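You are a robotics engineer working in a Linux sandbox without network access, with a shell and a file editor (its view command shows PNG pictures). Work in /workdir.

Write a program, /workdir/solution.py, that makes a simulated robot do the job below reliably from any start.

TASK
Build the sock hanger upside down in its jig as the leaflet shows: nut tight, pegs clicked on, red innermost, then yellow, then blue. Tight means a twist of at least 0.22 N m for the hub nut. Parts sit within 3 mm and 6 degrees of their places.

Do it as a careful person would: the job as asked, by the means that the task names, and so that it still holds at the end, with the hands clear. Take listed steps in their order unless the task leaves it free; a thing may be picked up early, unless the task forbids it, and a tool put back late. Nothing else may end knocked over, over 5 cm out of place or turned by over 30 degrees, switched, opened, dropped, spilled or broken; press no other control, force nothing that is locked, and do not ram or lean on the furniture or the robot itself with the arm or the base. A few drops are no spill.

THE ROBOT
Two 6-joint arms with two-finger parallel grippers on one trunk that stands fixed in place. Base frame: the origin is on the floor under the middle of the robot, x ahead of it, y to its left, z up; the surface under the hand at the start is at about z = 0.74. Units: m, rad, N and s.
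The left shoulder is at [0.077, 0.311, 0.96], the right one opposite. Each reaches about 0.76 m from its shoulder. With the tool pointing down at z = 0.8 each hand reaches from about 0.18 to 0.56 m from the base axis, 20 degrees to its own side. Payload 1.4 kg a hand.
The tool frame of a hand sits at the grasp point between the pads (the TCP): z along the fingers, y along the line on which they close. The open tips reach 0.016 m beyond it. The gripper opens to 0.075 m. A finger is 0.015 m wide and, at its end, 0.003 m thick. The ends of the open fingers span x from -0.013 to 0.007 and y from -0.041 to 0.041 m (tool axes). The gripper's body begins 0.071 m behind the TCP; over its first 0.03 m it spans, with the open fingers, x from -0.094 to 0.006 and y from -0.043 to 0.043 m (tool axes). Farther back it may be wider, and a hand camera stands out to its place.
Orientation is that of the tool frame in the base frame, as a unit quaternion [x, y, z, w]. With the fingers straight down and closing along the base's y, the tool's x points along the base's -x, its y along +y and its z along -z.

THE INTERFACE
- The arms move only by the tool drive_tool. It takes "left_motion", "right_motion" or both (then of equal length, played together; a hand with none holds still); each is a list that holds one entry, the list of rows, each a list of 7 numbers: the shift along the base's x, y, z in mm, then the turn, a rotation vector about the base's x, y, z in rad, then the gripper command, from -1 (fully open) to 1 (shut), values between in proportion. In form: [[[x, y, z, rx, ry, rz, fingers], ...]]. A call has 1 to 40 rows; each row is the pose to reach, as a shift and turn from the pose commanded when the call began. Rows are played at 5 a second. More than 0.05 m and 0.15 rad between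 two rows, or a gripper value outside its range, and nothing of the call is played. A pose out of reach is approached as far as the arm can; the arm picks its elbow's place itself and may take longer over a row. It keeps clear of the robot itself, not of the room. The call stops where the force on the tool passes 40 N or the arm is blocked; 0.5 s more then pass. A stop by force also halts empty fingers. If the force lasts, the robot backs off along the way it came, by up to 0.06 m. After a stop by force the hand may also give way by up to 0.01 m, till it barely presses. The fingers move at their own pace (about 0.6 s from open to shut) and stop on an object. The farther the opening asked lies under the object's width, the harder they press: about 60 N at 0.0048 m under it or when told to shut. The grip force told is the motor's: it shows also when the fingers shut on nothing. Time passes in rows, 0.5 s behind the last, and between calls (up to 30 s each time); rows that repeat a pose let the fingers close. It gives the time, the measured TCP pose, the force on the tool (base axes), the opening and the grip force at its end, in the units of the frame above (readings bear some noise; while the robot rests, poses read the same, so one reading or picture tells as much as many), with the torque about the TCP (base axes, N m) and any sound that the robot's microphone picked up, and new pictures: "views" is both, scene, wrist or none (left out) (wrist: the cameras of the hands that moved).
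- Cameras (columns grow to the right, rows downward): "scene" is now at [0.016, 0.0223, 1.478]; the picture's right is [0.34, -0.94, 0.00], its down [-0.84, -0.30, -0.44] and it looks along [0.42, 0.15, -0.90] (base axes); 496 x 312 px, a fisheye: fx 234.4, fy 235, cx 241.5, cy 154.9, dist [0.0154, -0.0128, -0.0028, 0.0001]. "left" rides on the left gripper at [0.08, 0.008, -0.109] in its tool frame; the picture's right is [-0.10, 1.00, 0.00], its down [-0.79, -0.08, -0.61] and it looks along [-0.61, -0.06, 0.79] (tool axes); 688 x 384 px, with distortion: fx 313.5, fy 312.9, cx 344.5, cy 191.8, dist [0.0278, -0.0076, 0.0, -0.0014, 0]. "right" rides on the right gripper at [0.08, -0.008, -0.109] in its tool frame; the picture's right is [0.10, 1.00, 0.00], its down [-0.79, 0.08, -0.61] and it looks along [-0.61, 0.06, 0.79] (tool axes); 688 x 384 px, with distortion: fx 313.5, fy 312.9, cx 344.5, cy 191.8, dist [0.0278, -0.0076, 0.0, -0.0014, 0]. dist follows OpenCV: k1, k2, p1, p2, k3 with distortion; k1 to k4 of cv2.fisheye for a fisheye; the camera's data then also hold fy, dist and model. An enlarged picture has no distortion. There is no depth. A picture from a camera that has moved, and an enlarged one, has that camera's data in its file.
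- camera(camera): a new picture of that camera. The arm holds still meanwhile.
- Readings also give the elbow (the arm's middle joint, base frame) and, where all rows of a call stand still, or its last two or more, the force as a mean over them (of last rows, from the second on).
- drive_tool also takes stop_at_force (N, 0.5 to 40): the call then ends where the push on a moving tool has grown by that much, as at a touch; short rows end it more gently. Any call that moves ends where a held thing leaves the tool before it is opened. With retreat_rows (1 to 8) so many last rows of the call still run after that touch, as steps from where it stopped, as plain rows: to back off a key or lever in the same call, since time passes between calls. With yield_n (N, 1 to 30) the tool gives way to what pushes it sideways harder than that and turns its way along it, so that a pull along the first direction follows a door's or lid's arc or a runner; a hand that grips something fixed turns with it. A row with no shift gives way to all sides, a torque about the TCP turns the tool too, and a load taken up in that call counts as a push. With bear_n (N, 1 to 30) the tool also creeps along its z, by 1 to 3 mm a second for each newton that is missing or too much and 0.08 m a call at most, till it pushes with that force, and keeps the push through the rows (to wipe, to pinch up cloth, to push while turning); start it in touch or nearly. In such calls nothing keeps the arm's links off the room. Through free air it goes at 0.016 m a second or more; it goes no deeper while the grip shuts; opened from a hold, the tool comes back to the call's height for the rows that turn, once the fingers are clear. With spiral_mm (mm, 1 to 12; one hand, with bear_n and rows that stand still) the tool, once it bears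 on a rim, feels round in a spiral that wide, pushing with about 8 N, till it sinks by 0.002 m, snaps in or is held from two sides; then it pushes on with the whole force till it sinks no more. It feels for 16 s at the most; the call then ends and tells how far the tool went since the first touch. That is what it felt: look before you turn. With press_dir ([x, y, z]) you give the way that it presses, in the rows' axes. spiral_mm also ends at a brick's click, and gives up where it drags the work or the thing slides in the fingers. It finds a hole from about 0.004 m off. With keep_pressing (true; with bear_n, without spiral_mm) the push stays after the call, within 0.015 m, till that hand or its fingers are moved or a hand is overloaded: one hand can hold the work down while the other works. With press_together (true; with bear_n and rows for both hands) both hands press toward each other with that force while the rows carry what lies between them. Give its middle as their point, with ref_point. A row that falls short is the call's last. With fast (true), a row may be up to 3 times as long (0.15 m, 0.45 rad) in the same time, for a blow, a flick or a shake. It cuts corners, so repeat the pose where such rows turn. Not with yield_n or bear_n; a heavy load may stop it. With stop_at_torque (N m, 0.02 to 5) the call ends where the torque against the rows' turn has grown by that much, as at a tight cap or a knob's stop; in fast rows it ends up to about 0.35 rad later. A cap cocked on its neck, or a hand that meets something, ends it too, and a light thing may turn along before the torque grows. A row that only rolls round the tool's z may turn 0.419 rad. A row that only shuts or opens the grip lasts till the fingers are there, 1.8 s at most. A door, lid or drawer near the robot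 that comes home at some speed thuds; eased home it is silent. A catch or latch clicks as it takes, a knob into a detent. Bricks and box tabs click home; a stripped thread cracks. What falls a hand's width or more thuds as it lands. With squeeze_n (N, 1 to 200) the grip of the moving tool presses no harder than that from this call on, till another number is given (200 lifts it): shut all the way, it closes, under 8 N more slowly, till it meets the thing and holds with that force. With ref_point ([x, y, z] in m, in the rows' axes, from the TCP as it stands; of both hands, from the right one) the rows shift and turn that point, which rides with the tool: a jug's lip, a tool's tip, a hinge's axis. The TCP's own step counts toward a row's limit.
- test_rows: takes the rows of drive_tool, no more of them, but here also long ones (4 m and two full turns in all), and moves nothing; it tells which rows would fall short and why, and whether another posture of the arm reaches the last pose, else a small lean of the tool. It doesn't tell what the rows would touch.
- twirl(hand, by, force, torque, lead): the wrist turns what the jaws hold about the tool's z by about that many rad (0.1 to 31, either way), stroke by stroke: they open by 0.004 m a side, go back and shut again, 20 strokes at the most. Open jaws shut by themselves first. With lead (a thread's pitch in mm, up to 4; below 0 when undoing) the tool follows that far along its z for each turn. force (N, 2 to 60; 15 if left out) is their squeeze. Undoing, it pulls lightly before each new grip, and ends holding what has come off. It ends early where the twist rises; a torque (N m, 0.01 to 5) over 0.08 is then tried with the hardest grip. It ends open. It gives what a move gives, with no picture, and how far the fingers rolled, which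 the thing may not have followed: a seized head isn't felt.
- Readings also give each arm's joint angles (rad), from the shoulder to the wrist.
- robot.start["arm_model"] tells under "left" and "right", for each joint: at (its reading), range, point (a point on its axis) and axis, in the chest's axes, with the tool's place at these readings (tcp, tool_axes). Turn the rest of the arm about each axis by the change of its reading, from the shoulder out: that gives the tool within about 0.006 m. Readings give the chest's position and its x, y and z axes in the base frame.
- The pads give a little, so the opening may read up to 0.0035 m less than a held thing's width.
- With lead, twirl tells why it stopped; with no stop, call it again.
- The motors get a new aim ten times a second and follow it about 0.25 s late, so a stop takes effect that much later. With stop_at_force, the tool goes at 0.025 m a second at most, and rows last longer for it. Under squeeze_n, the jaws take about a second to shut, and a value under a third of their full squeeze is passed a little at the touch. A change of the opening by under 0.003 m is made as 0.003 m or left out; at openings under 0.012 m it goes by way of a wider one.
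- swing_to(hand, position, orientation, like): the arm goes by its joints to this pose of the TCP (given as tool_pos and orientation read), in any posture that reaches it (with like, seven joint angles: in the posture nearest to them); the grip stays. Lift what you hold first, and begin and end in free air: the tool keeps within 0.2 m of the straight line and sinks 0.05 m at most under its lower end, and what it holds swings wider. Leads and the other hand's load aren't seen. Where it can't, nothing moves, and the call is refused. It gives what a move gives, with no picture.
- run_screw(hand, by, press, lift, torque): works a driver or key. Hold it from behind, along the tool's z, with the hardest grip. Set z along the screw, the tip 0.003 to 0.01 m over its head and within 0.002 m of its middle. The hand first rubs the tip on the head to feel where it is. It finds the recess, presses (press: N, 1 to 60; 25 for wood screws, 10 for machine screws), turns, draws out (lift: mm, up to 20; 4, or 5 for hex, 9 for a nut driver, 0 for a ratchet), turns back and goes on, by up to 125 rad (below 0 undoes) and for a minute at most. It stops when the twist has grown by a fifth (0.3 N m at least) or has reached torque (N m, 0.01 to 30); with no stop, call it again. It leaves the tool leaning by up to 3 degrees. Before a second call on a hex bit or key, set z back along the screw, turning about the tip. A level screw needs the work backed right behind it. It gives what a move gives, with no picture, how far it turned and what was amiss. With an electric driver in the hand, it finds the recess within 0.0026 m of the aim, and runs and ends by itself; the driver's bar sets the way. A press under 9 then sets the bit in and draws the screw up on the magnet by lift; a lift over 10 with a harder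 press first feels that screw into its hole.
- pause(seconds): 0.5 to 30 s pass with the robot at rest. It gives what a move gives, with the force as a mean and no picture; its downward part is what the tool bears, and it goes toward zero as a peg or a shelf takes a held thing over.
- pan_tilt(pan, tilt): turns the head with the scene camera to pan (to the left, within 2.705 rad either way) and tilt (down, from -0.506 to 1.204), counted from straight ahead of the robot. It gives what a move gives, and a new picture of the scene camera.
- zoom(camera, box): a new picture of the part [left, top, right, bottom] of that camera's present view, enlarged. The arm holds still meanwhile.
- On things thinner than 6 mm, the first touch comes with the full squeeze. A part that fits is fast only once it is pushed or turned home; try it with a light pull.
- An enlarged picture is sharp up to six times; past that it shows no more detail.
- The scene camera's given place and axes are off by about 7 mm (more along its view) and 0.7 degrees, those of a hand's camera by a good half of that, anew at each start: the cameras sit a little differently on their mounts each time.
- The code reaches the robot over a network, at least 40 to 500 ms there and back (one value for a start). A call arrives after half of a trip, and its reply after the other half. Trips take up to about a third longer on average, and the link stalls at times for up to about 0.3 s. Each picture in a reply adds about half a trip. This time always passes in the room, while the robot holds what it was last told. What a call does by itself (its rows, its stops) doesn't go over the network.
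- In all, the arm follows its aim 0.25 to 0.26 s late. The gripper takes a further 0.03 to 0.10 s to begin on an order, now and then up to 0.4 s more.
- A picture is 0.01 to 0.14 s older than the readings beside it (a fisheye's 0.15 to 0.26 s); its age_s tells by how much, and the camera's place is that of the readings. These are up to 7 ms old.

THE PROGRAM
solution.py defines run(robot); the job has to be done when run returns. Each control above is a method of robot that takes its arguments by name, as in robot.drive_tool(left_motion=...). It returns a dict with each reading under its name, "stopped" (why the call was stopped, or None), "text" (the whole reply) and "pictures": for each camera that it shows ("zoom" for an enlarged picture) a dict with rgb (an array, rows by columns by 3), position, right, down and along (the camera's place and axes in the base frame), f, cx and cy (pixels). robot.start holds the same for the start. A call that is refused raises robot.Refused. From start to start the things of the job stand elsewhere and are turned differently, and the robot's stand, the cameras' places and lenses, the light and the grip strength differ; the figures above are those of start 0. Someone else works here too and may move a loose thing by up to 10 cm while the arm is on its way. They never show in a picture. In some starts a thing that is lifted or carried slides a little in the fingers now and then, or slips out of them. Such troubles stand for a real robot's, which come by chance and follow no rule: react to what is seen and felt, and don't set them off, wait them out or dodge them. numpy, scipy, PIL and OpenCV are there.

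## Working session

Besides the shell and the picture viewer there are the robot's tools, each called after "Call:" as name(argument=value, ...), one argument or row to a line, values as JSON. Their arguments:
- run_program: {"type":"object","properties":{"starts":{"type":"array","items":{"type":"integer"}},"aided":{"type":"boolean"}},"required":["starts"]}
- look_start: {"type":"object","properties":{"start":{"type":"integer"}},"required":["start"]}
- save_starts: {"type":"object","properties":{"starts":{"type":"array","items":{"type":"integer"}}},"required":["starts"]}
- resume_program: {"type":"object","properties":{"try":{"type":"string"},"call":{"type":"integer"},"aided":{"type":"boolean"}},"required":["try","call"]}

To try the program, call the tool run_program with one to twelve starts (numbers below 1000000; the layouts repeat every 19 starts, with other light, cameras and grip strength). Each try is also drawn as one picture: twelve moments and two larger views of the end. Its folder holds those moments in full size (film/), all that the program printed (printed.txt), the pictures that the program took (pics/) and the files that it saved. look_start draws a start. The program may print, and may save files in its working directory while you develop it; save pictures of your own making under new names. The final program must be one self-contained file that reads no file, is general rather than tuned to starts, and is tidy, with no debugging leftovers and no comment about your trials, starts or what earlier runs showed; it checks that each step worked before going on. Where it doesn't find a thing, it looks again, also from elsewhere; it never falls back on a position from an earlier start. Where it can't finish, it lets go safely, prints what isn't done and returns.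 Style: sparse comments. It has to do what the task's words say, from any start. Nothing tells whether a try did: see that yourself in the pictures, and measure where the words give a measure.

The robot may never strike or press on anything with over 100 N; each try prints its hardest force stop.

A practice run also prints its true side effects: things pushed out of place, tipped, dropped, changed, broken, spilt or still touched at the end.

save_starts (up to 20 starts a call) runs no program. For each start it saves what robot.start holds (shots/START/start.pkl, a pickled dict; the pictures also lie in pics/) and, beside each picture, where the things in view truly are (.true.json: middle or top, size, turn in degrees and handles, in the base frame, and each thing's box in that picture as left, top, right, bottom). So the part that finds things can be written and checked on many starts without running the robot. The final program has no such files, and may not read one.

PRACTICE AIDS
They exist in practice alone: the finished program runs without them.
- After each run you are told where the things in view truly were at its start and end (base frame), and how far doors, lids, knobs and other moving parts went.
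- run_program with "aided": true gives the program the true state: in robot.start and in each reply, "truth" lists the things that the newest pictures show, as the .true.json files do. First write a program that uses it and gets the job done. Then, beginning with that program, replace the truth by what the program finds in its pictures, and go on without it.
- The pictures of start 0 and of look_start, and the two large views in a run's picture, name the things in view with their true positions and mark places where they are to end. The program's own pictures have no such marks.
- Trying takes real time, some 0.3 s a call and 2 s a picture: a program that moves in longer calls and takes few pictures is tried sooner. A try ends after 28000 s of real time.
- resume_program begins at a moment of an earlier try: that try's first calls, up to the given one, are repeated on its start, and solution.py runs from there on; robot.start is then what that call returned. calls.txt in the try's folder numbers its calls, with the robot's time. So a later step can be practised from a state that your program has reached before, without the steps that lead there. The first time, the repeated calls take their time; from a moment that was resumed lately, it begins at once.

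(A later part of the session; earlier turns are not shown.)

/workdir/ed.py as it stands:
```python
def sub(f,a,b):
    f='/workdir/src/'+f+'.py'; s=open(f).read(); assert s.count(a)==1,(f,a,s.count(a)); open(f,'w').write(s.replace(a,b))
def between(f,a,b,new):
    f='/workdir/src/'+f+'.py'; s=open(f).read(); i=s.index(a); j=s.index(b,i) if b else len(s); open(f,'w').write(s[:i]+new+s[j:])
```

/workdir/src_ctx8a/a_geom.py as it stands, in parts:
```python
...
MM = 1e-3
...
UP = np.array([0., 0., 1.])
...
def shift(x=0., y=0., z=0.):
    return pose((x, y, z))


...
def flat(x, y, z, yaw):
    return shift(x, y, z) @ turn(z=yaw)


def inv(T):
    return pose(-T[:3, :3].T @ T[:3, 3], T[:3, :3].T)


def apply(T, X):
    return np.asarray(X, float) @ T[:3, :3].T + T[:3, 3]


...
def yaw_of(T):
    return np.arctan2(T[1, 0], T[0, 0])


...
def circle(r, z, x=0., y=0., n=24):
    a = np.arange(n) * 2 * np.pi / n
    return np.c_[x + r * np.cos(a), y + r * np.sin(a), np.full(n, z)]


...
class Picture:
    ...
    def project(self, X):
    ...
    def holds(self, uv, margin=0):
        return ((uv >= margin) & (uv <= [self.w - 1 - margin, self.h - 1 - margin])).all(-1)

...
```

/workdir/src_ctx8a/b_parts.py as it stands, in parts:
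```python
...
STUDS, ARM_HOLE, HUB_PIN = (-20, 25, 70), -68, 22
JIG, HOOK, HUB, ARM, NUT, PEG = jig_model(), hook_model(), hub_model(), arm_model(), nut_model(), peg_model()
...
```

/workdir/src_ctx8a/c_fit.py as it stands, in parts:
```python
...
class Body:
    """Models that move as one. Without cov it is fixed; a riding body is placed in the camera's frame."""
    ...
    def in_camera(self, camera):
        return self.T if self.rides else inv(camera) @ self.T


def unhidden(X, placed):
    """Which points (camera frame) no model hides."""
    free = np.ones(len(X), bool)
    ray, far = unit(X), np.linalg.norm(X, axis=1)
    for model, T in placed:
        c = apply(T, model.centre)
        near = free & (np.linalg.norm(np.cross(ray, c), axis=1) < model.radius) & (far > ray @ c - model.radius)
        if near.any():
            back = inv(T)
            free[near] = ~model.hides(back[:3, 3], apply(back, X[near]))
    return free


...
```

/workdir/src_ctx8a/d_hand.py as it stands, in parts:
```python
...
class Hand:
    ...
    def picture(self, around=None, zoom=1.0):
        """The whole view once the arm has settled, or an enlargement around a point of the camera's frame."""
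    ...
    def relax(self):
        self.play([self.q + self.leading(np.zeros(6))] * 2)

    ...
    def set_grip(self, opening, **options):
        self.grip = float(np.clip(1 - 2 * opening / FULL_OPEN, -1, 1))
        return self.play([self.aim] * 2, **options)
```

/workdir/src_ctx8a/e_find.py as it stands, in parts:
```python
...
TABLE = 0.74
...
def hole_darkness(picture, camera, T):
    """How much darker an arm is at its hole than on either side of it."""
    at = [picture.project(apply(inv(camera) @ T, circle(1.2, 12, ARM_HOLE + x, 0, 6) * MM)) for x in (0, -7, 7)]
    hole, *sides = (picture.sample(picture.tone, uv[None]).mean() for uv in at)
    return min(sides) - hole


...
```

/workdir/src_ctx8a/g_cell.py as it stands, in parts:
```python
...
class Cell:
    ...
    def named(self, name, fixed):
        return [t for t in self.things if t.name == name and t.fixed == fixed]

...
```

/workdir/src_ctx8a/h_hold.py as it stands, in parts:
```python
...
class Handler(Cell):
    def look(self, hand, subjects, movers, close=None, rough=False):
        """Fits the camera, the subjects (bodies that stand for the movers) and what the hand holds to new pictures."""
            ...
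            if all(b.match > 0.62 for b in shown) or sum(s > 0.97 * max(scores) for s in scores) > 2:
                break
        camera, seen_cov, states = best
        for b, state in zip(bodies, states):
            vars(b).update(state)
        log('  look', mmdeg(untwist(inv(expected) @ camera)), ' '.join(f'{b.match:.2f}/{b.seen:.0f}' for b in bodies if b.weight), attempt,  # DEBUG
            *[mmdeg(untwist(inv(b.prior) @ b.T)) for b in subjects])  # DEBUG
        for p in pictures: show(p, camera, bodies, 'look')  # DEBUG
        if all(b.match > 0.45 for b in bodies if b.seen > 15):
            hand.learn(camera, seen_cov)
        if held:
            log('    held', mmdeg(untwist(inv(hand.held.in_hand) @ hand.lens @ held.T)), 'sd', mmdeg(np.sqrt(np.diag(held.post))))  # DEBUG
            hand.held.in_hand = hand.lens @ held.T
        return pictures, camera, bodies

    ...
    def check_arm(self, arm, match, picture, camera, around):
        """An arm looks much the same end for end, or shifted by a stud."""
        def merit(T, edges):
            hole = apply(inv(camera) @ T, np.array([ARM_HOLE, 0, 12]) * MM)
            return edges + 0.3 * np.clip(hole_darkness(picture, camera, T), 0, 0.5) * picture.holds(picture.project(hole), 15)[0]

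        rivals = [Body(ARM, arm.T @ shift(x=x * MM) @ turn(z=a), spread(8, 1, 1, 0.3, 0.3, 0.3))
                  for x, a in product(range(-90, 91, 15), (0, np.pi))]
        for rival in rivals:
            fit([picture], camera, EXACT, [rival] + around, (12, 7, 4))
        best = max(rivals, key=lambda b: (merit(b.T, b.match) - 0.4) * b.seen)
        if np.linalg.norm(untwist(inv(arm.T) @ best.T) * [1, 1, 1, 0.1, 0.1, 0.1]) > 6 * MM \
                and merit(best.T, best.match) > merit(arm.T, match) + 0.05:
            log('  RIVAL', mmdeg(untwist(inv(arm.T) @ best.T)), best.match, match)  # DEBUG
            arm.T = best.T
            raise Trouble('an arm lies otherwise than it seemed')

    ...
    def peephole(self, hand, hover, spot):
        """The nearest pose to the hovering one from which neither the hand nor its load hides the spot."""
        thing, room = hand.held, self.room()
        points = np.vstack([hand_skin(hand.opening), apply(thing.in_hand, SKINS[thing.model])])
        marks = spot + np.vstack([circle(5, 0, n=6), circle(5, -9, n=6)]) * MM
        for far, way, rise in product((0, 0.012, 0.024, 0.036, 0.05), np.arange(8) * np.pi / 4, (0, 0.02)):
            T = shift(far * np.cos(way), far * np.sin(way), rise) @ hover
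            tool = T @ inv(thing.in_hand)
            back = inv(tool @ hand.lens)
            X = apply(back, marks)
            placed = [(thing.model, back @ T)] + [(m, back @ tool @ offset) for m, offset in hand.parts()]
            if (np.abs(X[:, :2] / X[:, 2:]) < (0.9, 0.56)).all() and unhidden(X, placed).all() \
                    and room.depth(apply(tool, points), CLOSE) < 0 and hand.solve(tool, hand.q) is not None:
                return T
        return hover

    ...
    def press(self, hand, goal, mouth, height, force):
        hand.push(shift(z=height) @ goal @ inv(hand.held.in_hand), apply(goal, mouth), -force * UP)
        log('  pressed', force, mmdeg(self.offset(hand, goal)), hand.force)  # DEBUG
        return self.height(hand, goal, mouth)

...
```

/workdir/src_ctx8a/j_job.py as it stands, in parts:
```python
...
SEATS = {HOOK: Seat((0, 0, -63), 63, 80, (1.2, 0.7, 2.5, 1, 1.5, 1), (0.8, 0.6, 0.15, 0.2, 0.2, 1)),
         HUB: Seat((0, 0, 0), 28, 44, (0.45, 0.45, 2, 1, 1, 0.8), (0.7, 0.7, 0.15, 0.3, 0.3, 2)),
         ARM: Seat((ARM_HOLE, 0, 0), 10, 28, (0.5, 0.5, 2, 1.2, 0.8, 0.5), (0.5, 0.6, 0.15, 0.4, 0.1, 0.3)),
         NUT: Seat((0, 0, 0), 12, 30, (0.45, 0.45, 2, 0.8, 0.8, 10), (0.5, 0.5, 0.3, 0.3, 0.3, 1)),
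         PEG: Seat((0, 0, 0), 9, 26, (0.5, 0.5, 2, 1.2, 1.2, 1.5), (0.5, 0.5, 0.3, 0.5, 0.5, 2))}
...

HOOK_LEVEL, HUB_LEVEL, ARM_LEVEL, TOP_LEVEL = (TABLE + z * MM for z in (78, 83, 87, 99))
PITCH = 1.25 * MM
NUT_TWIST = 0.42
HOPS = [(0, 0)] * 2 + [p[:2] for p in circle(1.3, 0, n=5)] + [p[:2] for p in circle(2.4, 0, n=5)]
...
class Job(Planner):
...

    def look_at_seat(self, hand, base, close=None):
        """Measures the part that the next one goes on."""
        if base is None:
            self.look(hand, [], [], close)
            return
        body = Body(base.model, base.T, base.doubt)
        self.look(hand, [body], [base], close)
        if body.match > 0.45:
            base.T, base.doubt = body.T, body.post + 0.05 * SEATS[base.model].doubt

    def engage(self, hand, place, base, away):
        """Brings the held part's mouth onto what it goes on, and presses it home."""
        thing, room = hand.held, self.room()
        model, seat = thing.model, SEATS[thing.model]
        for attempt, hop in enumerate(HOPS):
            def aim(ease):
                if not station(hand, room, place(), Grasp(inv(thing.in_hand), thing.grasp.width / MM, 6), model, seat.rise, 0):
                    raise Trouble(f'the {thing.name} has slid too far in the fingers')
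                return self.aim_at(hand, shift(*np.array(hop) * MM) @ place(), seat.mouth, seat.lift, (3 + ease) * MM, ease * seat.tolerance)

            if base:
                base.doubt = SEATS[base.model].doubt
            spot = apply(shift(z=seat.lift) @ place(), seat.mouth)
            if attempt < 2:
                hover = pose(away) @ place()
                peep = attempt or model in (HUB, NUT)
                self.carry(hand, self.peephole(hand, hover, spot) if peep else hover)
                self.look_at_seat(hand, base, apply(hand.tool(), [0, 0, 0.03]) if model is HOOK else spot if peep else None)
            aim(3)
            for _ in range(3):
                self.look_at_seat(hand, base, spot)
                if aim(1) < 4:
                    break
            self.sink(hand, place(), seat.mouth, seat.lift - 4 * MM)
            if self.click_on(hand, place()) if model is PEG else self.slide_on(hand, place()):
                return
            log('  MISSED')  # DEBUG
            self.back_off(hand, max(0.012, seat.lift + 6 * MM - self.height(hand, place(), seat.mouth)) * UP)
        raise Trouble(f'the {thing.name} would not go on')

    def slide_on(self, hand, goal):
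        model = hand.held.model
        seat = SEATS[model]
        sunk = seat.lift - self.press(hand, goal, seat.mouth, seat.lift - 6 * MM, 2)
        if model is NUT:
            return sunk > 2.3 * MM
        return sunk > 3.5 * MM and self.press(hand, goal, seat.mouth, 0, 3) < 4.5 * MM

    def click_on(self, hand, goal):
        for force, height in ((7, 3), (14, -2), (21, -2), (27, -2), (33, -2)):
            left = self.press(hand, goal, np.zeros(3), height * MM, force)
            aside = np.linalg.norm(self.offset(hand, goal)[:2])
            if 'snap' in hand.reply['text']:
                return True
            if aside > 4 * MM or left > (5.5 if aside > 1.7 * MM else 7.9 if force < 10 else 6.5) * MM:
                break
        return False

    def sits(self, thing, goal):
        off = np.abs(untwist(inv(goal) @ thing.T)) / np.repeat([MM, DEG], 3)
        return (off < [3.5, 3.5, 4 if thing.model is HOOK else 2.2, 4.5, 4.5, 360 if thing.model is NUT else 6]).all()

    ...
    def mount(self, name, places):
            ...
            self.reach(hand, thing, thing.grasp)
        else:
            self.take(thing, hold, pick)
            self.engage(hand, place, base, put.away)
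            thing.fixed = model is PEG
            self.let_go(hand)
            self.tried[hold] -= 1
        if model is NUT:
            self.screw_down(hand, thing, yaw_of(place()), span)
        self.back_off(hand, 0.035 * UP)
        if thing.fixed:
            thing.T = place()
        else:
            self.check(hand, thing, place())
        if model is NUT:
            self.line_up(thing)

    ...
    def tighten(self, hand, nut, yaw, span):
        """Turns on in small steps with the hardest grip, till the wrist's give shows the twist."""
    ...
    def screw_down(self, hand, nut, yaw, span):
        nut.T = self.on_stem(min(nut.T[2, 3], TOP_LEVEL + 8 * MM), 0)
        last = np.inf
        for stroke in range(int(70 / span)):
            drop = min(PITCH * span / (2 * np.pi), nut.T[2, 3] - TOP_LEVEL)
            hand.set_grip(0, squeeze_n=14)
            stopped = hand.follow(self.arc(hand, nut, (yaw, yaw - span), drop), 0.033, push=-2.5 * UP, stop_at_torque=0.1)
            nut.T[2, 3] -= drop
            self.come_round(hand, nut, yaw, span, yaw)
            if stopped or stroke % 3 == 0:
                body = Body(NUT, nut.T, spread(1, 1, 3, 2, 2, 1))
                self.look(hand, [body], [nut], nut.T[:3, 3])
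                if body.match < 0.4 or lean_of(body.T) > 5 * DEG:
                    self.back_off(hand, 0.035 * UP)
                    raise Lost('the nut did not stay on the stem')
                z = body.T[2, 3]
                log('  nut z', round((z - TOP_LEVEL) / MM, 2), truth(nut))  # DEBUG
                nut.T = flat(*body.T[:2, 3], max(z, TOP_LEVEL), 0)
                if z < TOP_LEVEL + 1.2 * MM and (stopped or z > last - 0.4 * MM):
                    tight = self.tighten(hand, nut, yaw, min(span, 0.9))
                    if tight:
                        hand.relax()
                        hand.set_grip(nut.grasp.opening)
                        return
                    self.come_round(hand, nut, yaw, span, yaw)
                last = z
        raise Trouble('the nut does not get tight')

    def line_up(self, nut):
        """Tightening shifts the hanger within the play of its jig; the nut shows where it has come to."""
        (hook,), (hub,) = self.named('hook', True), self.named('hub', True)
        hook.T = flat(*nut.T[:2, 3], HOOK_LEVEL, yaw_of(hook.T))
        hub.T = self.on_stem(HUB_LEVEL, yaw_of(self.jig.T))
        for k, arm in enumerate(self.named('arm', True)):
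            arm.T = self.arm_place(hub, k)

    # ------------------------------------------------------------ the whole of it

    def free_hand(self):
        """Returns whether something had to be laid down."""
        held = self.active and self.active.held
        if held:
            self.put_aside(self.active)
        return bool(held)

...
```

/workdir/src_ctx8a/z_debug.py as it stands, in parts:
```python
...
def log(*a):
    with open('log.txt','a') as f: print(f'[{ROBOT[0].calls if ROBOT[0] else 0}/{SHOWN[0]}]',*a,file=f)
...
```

View /workdir/v/a.jpg

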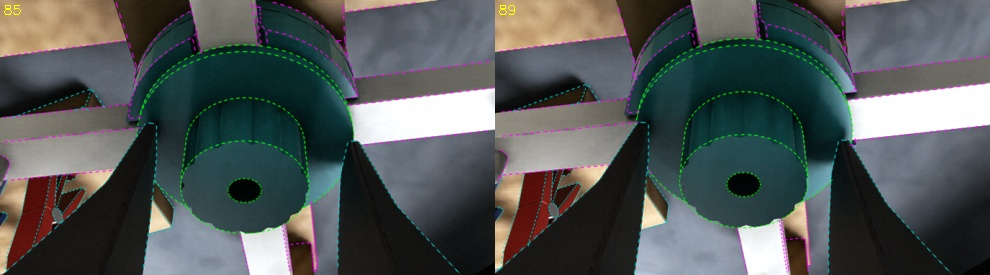

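```bash
cd /workdir && sed -n 18,38p src/d_hand.py; grep -n "\.reply" src/[a-y]*.py; sed -n 1,35p src/c_fit.py; sed -n 49,112p src/c_fit.py
```

```text
class Lost(Trouble):
    """A thing is not where it should be."""


class Hopeless(Exception):
    """Trying again would not help."""


class Chain:
    """The arm's geometry as its motors read it."""

    def __init__(self, start, side):
        m = start['arm_model'][side]
        chest = pose(start['chest position'], Rotation.from_matrix(np.array(start['chest axes']).T).as_matrix())
        self.at = np.array(m['at'])[JOINTS]
        self.low, self.high = np.array(m['range'])[JOINTS].T
        self.points = apply(chest, np.array(m['point'])[JOINTS])
        self.axes = unit(np.array(m['axis'])[JOINTS] @ chest[:3, :3].T)
        self.tool = chest @ pose(m['tcp'], Rotation.from_matrix(np.array(m['tool_axes']).T).as_matrix())

    def forward(self, q):
src/d_hand.py:100:        self.reply = reply
src/j_job.py:268:            if 'snap' in hand.reply['text']:
src/j_job.py:384:            log('  twist', round(torque, 2), hand.reply[hand.side + '_wrist_torque'], hand.opening)  # DEBUG


# ---------------------------------------------------------------- fitting models to pictures

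def spread(*sd):
    """A covariance from standard deviations in mm (x, y, z) and degrees (about x, y, z)."""
    return np.diag((np.array(sd, float) * np.repeat([MM, DEG], 3)) ** 2)


def adjoint(T):
    R, (x, y, z) = T[:3, :3], T[:3, 3]
    return np.block([[R, np.array([[0, -z, y], [z, 0, -x], [-y, x, 0]]) @ R], [np.zeros((3, 3)), R]])


def moved_spread(cov, T):
    """The covariance of a pose error, restated from the frame T into its parent frame."""
    A = adjoint(T)
    return A @ cov @ A.T


EXACT = spread(*[0.01] * 6)


class Body:
    """Models that move as one. Without cov it is fixed; a riding body is placed in the camera's frame."""

    def __init__(self, parts, T, cov=None, rides=False, weight=1.0):
        self.parts = parts if isinstance(parts, list) else [(parts, np.eye(4))]
        self.T, self.prior, self.cov, self.rides, self.weight = T, T, cov, rides, weight
        self.match = self.seen = 0.0

    def in_camera(self, camera):
        return self.T if self.rides else inv(camera) @ self.T


def edge_points(picture, camera, bodies):
    """For each body the edge points in view: place and tangent in its own frame, and length."""
    placed = [(m, b.in_camera(camera) @ T) for b in bodies for m, T in b.parts]
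    found = []
    for b in bodies:
        rows = [np.zeros((0, 7))]
        for m, T in b.parts if b.weight else ():
            M = b.in_camera(camera) @ T
            i = m.outline(inv(M)[:3, 3])
            X = apply(M, m.X[i])
            i = i[(X[:, 2] > 0.03) & picture.holds(picture.project(X), 3)]
            i = i[unhidden(apply(M, m.X[i]), placed)]
            rows.append(np.c_[apply(T, m.X[i]), m.tangent[i] @ T[:3, :3].T, m.length[i]])
        found.append(np.vstack(rows))
    return found


def project_edges(picture, M, rows):
    X = apply(M, rows[:, :3])
    uv = picture.project(X)
    along = (picture.project(X + 1e-4 * rows[:, 3:6] @ M[:3, :3].T) - uv) / 1e-4
    weight = np.minimum(1.5, np.linalg.norm(along, axis=1) * rows[:, 6] / 6)
    return X, uv, unit(along)[:, ::-1] * [-1, 1], weight


def fit(pictures, camera, camera_cov, bodies, reaches=(10, 7, 5, 4, 3, 3), expected=None):
    """Moves the camera and the free bodies so that their edges meet those in the pictures."""
    free = [b for b in bodies if b.cov is not None]
    start = [camera if expected is None else expected] + [b.prior for b in free]
    prior = block_diag(*[np.linalg.inv(c) for c in [camera_cov] + [b.cov for b in free]])
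    n = len(prior)
    for k, reach in enumerate(reaches):
        if k % 3 == 0:
            points = [edge_points(p, camera, bodies) for p in pictures]
        rows = [np.zeros((0, n + 4))]
        for picture, per_body in zip(pictures, points):
            px = max(3, int(reach * min(1, picture.f[0] / 600) ** 0.7))
            for j, (b, edges) in enumerate(zip(bodies, per_body)):
                if not len(edges):
                    continue
                M = b.in_camera(camera)
                X, uv, normal, length = project_edges(picture, M, edges)
                offset, sure = picture.nearest_edges(uv, normal, px)
                G = np.stack([((picture.project(X + 1e-5 * e) - uv) * normal).sum(1) for e in np.eye(3)], 1) / 1e-5
                J = np.zeros((len(X), n))
                if not b.rides:
                    J[:, :6] = -np.c_[G, np.cross(X, G)]
                if b.cov is not None:
                    at, G = 6 + 6 * free.index(b), G @ M[:3, :3]
                    J[:, at:at + 6] = np.c_[G, np.cross(edges[:, :3], G)]
                rows.append(np.c_[J, offset, sure, length * picture.holds(uv, 2), np.full(len(X), j)])
        rows = np.vstack(rows)
        J, (offset, sure, length, owner) = rows[:, :n], rows[:, n:].T
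        weight = sure * length * np.array([b.weight for b in bodies])[owner.astype(int)] / 2.5
        back = np.concatenate([untwist(inv(T) @ T0) for T, T0 in zip([camera] + [b.T for b in free], start)])
        x = np.zeros(n)
        for scale in reach * np.array([0.5, 0.35, 0.25, 0.2, 0.2]):
            w = weight / (1 + ((offset - J @ x) / scale) ** 2) ** 1.5
            info = (J.T * w) @ J + prior
            x = np.linalg.solve(info, (J.T * w) @ offset + prior @ back)
        camera = camera @ twist(x[:6])
        for i, b in enumerate(free):
            b.T = b.T @ twist(x[6 + 6 * i:12 + 6 * i])
    cov = np.linalg.inv(info)
```

```bash
cd /workdir && cat > /tmp/e.py <<'E'
from ed import *
sub('d_hand','''        self.reply = reply
''','''        self.reply = reply  # DEBUG
        self.snaps += 'snap' in reply['text']
''')
between('h_hold','''        def merit(T, edges):''','''        rivals =''','''        def merit(T, edges):
            hole = apply(inv(camera) @ T, circle(4, 12, ARM_HOLE, n=4) * MM)
            shown = picture.holds(picture.project(hole), 10).all() and unhidden(hole, placed(around, camera)).all()
            return edges + shown * np.clip(hole_darkness(picture, camera, T) - 0.65, -0.1, 0.15)

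''')
sub('c_fit','''def edge_points(picture, camera, bodies):''','''def placed(bodies, camera):
    return [(m, b.in_camera(camera) @ T) for b in bodies for m, T in b.parts]


def edge_points(picture, camera, bodies):''')
sub('c_fit','''    placed = [(m, b.in_camera(camera) @ T) for b in bodies for m, T in b.parts]
    found = []
''','''    hiders, found = placed(bodies, camera), []
''')
sub('c_fit','m.X[i]), placed)]','m.X[i]), hiders)]')
sub('c_fit','def unhidden(X, placed):','def unhidden(X, hiders):')
sub('c_fit','for model, T in placed:','for model, T in hiders:')
sub('h_hold','            placed = [(thing.model','            hiders = [(thing.model')
sub('h_hold','unhidden(X, placed).all()','unhidden(X, hiders).all()')
sub('h_hold','''        if all(b.match > 0.45 for b in bodies if b.seen > 15):
''','''        if sum((b.match - 0.48) * b.seen for b in bodies if not b.rides) > 0:
''')
between('j_job','    def look_at_seat','    def engage','''    def hanger(self):
        return [t for t in self.things if t.fixed and t.model in LEVELS]

    def relocate(self, part, T):
        for t in [t for t in self.things if t.stand is part] + [part]:
            t.T = T @ inv(part.T) @ t.T

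    def line_up(self):
        """The hanger's parts shift within their play, but they lie level, and each arm hangs on its pin."""
        for part in self.hanger():
            T = flat(*part.T[:2, 3], LEVELS[part.model], yaw_of(part.T))
            if part.model is ARM:
                T = T @ shift(x=apply(inv(T), self.named('hub', True)[0].T[:3, 3])[0] + (HUB_PIN - ARM_HOLE) * MM)
            self.relocate(part, T)
            part.doubt = SEATS[part.model].doubt

    def look_at_seat(self, hand, base, close=None):
        """Measures the parts of the hanger; returns how well the base matched."""
        groups = {part: [t for t in self.things if part in (t, t.stand)] for part in self.hanger()}
        bodies = {part: Body([(t.model, inv(part.T) @ t.T) for t in group], part.T, part.doubt) for part, group in groups.items()}
        self.look(hand, list(bodies.values()), sum(groups.values(), []), close)
        for part, body in bodies.items():
            if body.match > (0.45 if part is base else 0.6):
                self.relocate(part, body.T)
                part.doubt = body.post + 0.05 * SEATS[part.model].doubt
        return base and bodies[base].match

''')
sub('j_job','''HOOK_LEVEL, HUB_LEVEL, ARM_LEVEL, TOP_LEVEL = (TABLE + z * MM for z in (78, 83, 87, 99))
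''','''HOOK_LEVEL, HUB_LEVEL, ARM_LEVEL, TOP_LEVEL = (TABLE + z * MM for z in (78, 83, 87, 99))
LEVELS = {HOOK: HOOK_LEVEL, HUB: HUB_LEVEL, ARM: ARM_LEVEL, NUT: TOP_LEVEL}
''')
sub('j_job','''            if base:
                base.doubt = SEATS[base.model].doubt
''','''            self.line_up()
''')
sub('j_job','''else spot if peep else None)
''','''else spot if peep else None)
                if model is PEG:
                    self.line_up()
''')
sub('j_job','''                self.look_at_seat(hand, base, spot)
                if aim''','''                match = self.look_at_seat(hand, base, spot)
                if aim''')
sub('j_job','''seat.mouth)) * UP)
        raise''','''seat.mouth)) * UP)
            if model is PEG and self.look_at_seat(hand, base, spot) < match - 0.3:
                # The hanger has risen with the peg, so that is on.
                log('  HANGER ROSE')  # DEBUG
                self.press(hand, place(), seat.mouth, 0, 7)
                return
        raise''')
sub('j_job','''    def click_on(self, hand, goal):
''','''    def click_on(self, hand, goal):
        heard = hand.snaps
''')
sub('j_job',"if 'snap' in hand.reply['text']:","if hand.snaps > heard:")
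between('j_job','    def line_up(self, nut):','    # ------------------------------------------------------------ the whole','')
sub('j_job','''        if model is NUT:
            self.line_up(thing)
''','')
sub('j_job','''            thing.T = place()
''','''            thing.T, thing.stand = place(), base
''')
sub('j_job','''            self.screw_down(hand, thing, yaw_of(place()), span)
''','''            try:
                self.screw_down(hand, thing, yaw_of(place()), span)
            finally:
                hand.relax()
                hand.set_grip(thing.grasp.opening, squeeze_n=200)
''')
sub('j_job','''                if z < TOP_LEVEL + 1.2 * MM and (stopped or z > last - 0.4 * MM):
                    tight = self.tighten(hand, nut, yaw, min(span, 0.9))
                    if tight:
                        hand.relax()
                        hand.set_grip(nut.grasp.opening)
                        return
''','''                if z < TOP_LEVEL + 3.5 * MM and (stopped or z > last - 0.3 * MM):
                    if self.tighten(hand, nut, yaw, min(span, 1.2)):
                        return
''')
sub('j_job',"4 if thing.model is HOOK else 2.2, 4.5","{HOOK: 4, NUT: 3.5}.get(thing.model, 2.2), 4.5")
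E
python3 - < /tmp/e.py; sed -n 76,97p src/d_hand.py
```

```text
class Hand:
    # The calibration: joint offsets, their local changes, play, sag, the camera's mount and the base.
    OFFSET, LOCAL, PLAY, SAG, MOUNT, BASE = (slice(k, k + 6) for k in range(0, 36, 6))
    LOCAL_SD = 0.002

    def __init__(self, robot, side):
        self.robot, self.side = robot, side
        self.chain = Chain(robot.start, side)
        self.x = np.zeros(36)
        self.x[self.PLAY] = 0.002
        self.P = np.diag(np.r_[0.012, 0.015, 0.015, 0.045, 0.04, 0.04, [self.LOCAL_SD] * 6, [0.002] * 6, [0.04] * 6,
                               [0.001] * 3, [0.008] * 3, 0.01, 0.01, 0.004, 0.004, 0.004, 0.012] ** 2)
        self.side_of_play = np.zeros(6)
        self.lead = np.array([[7, 24, 14, 16, 14, 13], [-7, -23, -21, -15, -14, -14]]) * 1e-3
        self.q = self.chain.at.copy()
        self.read(robot.start)
        self.aim = self.q.copy()
        self.grip, self.held = -1.0, None
        first = Picture(robot.start['pictures'][side])
        self.optics = np.array([first.w, first.h]), first.f, first.c
        self.lens = self.told_lens = inv(self.reading) @ first.told
```

```bash
cd /workdir && ls && wc -l src/*.py && grep -n "snaps" src/*.py feas.py && sed -n 1,80p src/d_hand.py
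```

```text
ana1.pkl
ana1.py
ana2.py
ana3.py
base.py
body.py
body2.py
body3.py
body4.py
body5.py
body6.py
body7.py
body8.py
body9.py
build.py
bundle.py
bundle2.py
cal.py
carve.pkl
creep.py
dbg.py
dev.py
drift.py
ed.py
ends.py
feas.py
ff.py
fitfin.py
fitjig.py
fitjig2.py
fitparts.py
fitpeg.py
g.sh
hang.py
jigfit.pkl
jigfit2.pkl
l.sh
lay.py
lay19.py
lays.txt
loc.py
mc.py
miss.py
mkdrops.py
mont.py
nutfeas.py
pics
runs
see.py
shots
slides.py
solution.py
src
src_ctx5
src_ctx7a
src_ctx8a
srch.py
st.py
start0
sv.py
t
tab.py
top.py
tr.py
v
why.py
   263 src/a_geom.py
    74 src/b_parts.py
   141 src/c_fit.py
   347 src/d_hand.py
   287 src/e_find.py
   226 src/f_plan.py
   195 src/g_cell.py
   256 src/h_hold.py
   145 src/i_search.py
   495 src/j_job.py
    88 src/z_debug.py
  2517 total
src/d_hand.py:101:        self.snaps += 'snap' in reply['text']
src/j_job.py:289:        heard = hand.snaps
src/j_job.py:293:            if hand.snaps > heard:


# ---------------------------------------------------------------- an arm with its hand and camera

JOINTS = [0, 1, 3, 4, 5, 6]
STIFFNESS = np.array([80., 80., 80., 10., 10., 10.])
JOINT_LEVERS = np.array([.45, .45, .35, .28, .25, .22])
PARKED = np.array([-1.3, 0.09, 1.6, 1.42, np.pi / 2, 0])
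SUBSETS = [np.array([k >> j & 1 for j in range(6)], bool) for k in range(64)]
FULL_OPEN = 0.075
SHORT = 'out of reach'


class Trouble(Exception):
    pass


class Lost(Trouble):
    """A thing is not where it should be."""


class Hopeless(Exception):
    """Trying again would not help."""


class Chain:
    """The arm's geometry as its motors read it."""

    def __init__(self, start, side):
        m = start['arm_model'][side]
        chest = pose(start['chest position'], Rotation.from_matrix(np.array(start['chest axes']).T).as_matrix())
        self.at = np.array(m['at'])[JOINTS]
        self.low, self.high = np.array(m['range'])[JOINTS].T
        self.points = apply(chest, np.array(m['point'])[JOINTS])
        self.axes = unit(np.array(m['axis'])[JOINTS] @ chest[:3, :3].T)
        self.tool = chest @ pose(m['tcp'], Rotation.from_matrix(np.array(m['tool_axes']).T).as_matrix())

    def forward(self, q):
        """The tool's pose, and each joint's point and axis."""
        R, t = np.eye(3), np.zeros(3)
        points, axes = np.empty((6, 3)), np.empty((6, 3))
        for k, (p, a) in enumerate(zip(self.points, self.axes)):
            points[k], axes[k] = R @ p + t, R @ a
            R = R @ cv2.Rodrigues(a * (q[k] - self.at[k]))[0]
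            t = points[k] - R @ p
        return pose(t, R) @ self.tool, points, axes

    def jacobian(self, q, point=None):
        T, points, axes = self.forward(q)
        return T, np.vstack([np.cross(axes, (T[:3, 3] if point is None else point) - points).T, axes.T])

    def inverse(self, goal, seed=None):
        if seed is None:
            away, now = goal[:3, 3] - 0.17 * goal[:3, 2] - self.points[0], np.cross(self.axes[1], UP)
            swing = wrap(np.arctan2(away[1], away[0]) - np.arctan2(now[1], now[0]))
            seed = np.array([self.at[0] + swing * self.axes[0, 2], 0.6, 1.2, 0.9, np.pi / 2, 0])
            T, _, axes = self.forward(seed)
            seed[5] = np.arctan2(np.cross(T[:3, 1], goal[:3, 1]) @ axes[5], T[:3, 1] @ goal[:3, 1])
        q, scale = np.array(seed, float), np.repeat([1, 0.2], 3)
        for _ in range(25):
            T, J = self.jacobian(q)
            miss = scale * np.r_[goal[:3, 3] - T[:3, 3], cv2.Rodrigues(goal[:3, :3] @ T[:3, :3].T)[0][:, 0]]
            if np.abs(miss).max() < 2e-5:
                q[5] = wrap(q[5])
                return q
            J = J * scale[:, None]
            step = np.linalg.solve(J.T @ J + 1e-6 * np.eye(6), J.T @ miss)
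            q += step * min(1, 0.5 / np.abs(step).max())
        return None

    def slack(self, q):
        """How far the joints are from their ends, and the arm from full stretch."""
        return min((q - self.low).min(), (self.high - q).min(), q[2] - 0.33)


class Hand:
    # The calibration: joint offsets, their local changes, play, sag, the camera's mount and the base.
    OFFSET, LOCAL, PLAY, SAG, MOUNT, BASE = (slice(k, k + 6) for k in range(0, 36, 6))
    LOCAL_SD = 0.002
```

```bash
cd /workdir && cat feas.py && cat build.py
```

```text
"""Dry run of the planner with an ideal robot (no vision)."""
from dev import *
import dev,traceback
np.set_printoptions(precision=1)
V='-v' in sys.argv
def dry(d):
    c,_=offline(d); out=[]; rows=[0]
    def lg(*a):
        if V: print(*a)
        if a[0]=='MOUNT': out.append(f"{a[1][0]}:{a[2][0]}{a[-1]}")
        if a[0] in('DETOUR','TROUBLE'): out.append('<'+' '.join(map(str,a))+'>')
    dev.log=lg; dev.mishap=lambda *a:0; dev.truth=lambda *a:''; dev.save=lambda *a:0; c.robot.calls=0; c.robot.Refused=KeyError
    def play(s,aims,**o):
        rows[0]+=len(aims)+4; s.before=s.q; s.aim=aims[-1]; s.q=np.clip(aims[-1],s.chain.low,s.chain.high)
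        s.opening=(1-s.grip)/2*FULL_OPEN if s.grip<1 else s.w; s.reply={'text':'snap'}
    Hand.rest_here=lambda s:0; Hand.play=play; Hand.pressing=lambda s,*a:np.zeros(6)
    for h in c.hands: h.lead[:]=0
    def look(hand,subjects,movers,close=None,rough=False):
        for b in subjects: b.match,b.seen,b.post=1,100,b.cov*.1
    c.look=look; c.find_loose=lambda *a:0; c.survey_again=lambda *a:c.use(None)
    pick=c.pick
    def pk(h,t,g): h.w=g.width; pick(h,t,g)
    c.pick=pk
    def sd(hand,nut,yaw,span):
        nut.T=c.on_stem(TOP_LEVEL,0); c.arc(hand,nut,(yaw,yaw-span)); out.append(f'span{span/DEG:.0f}')
    c.screw_down=sd
    return c,out,rows
if __name__=='__main__':
  print({k:len(GRASPS[m]) for k,m in dict(hook=HOOK,hub=HUB,nut=NUT,arm=ARM,peg=PEG).items()})
  for d in sys.argv[1:]:
    if d=='-v': continue
    t0=time.time(); c,out,rows=dry(d)
    try:
        for n in PARTS: c.mount_all(n)
    except (Trouble,Hopeless) as e: out.append('FAILED '+str(e))
    print(d[9:],' '.join(out)[:700],'sim',rows[0]//5,'cpu',round(time.time()-t0),flush=True)
import glob,sys,re
src=''.join(open(f).read() for f in sorted(glob.glob('src/[a-y]_*.py')))
if 'final' in sys.argv:
    src=''.join(l for l in src.splitlines(True) if '# DEBUG' not in l)
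else:
    src+='\n'+open('src/z_debug.py').read()
    for a in sys.argv[1:]: src+='\n'+open(a).read()
open('solution.py','w').write(src)
```

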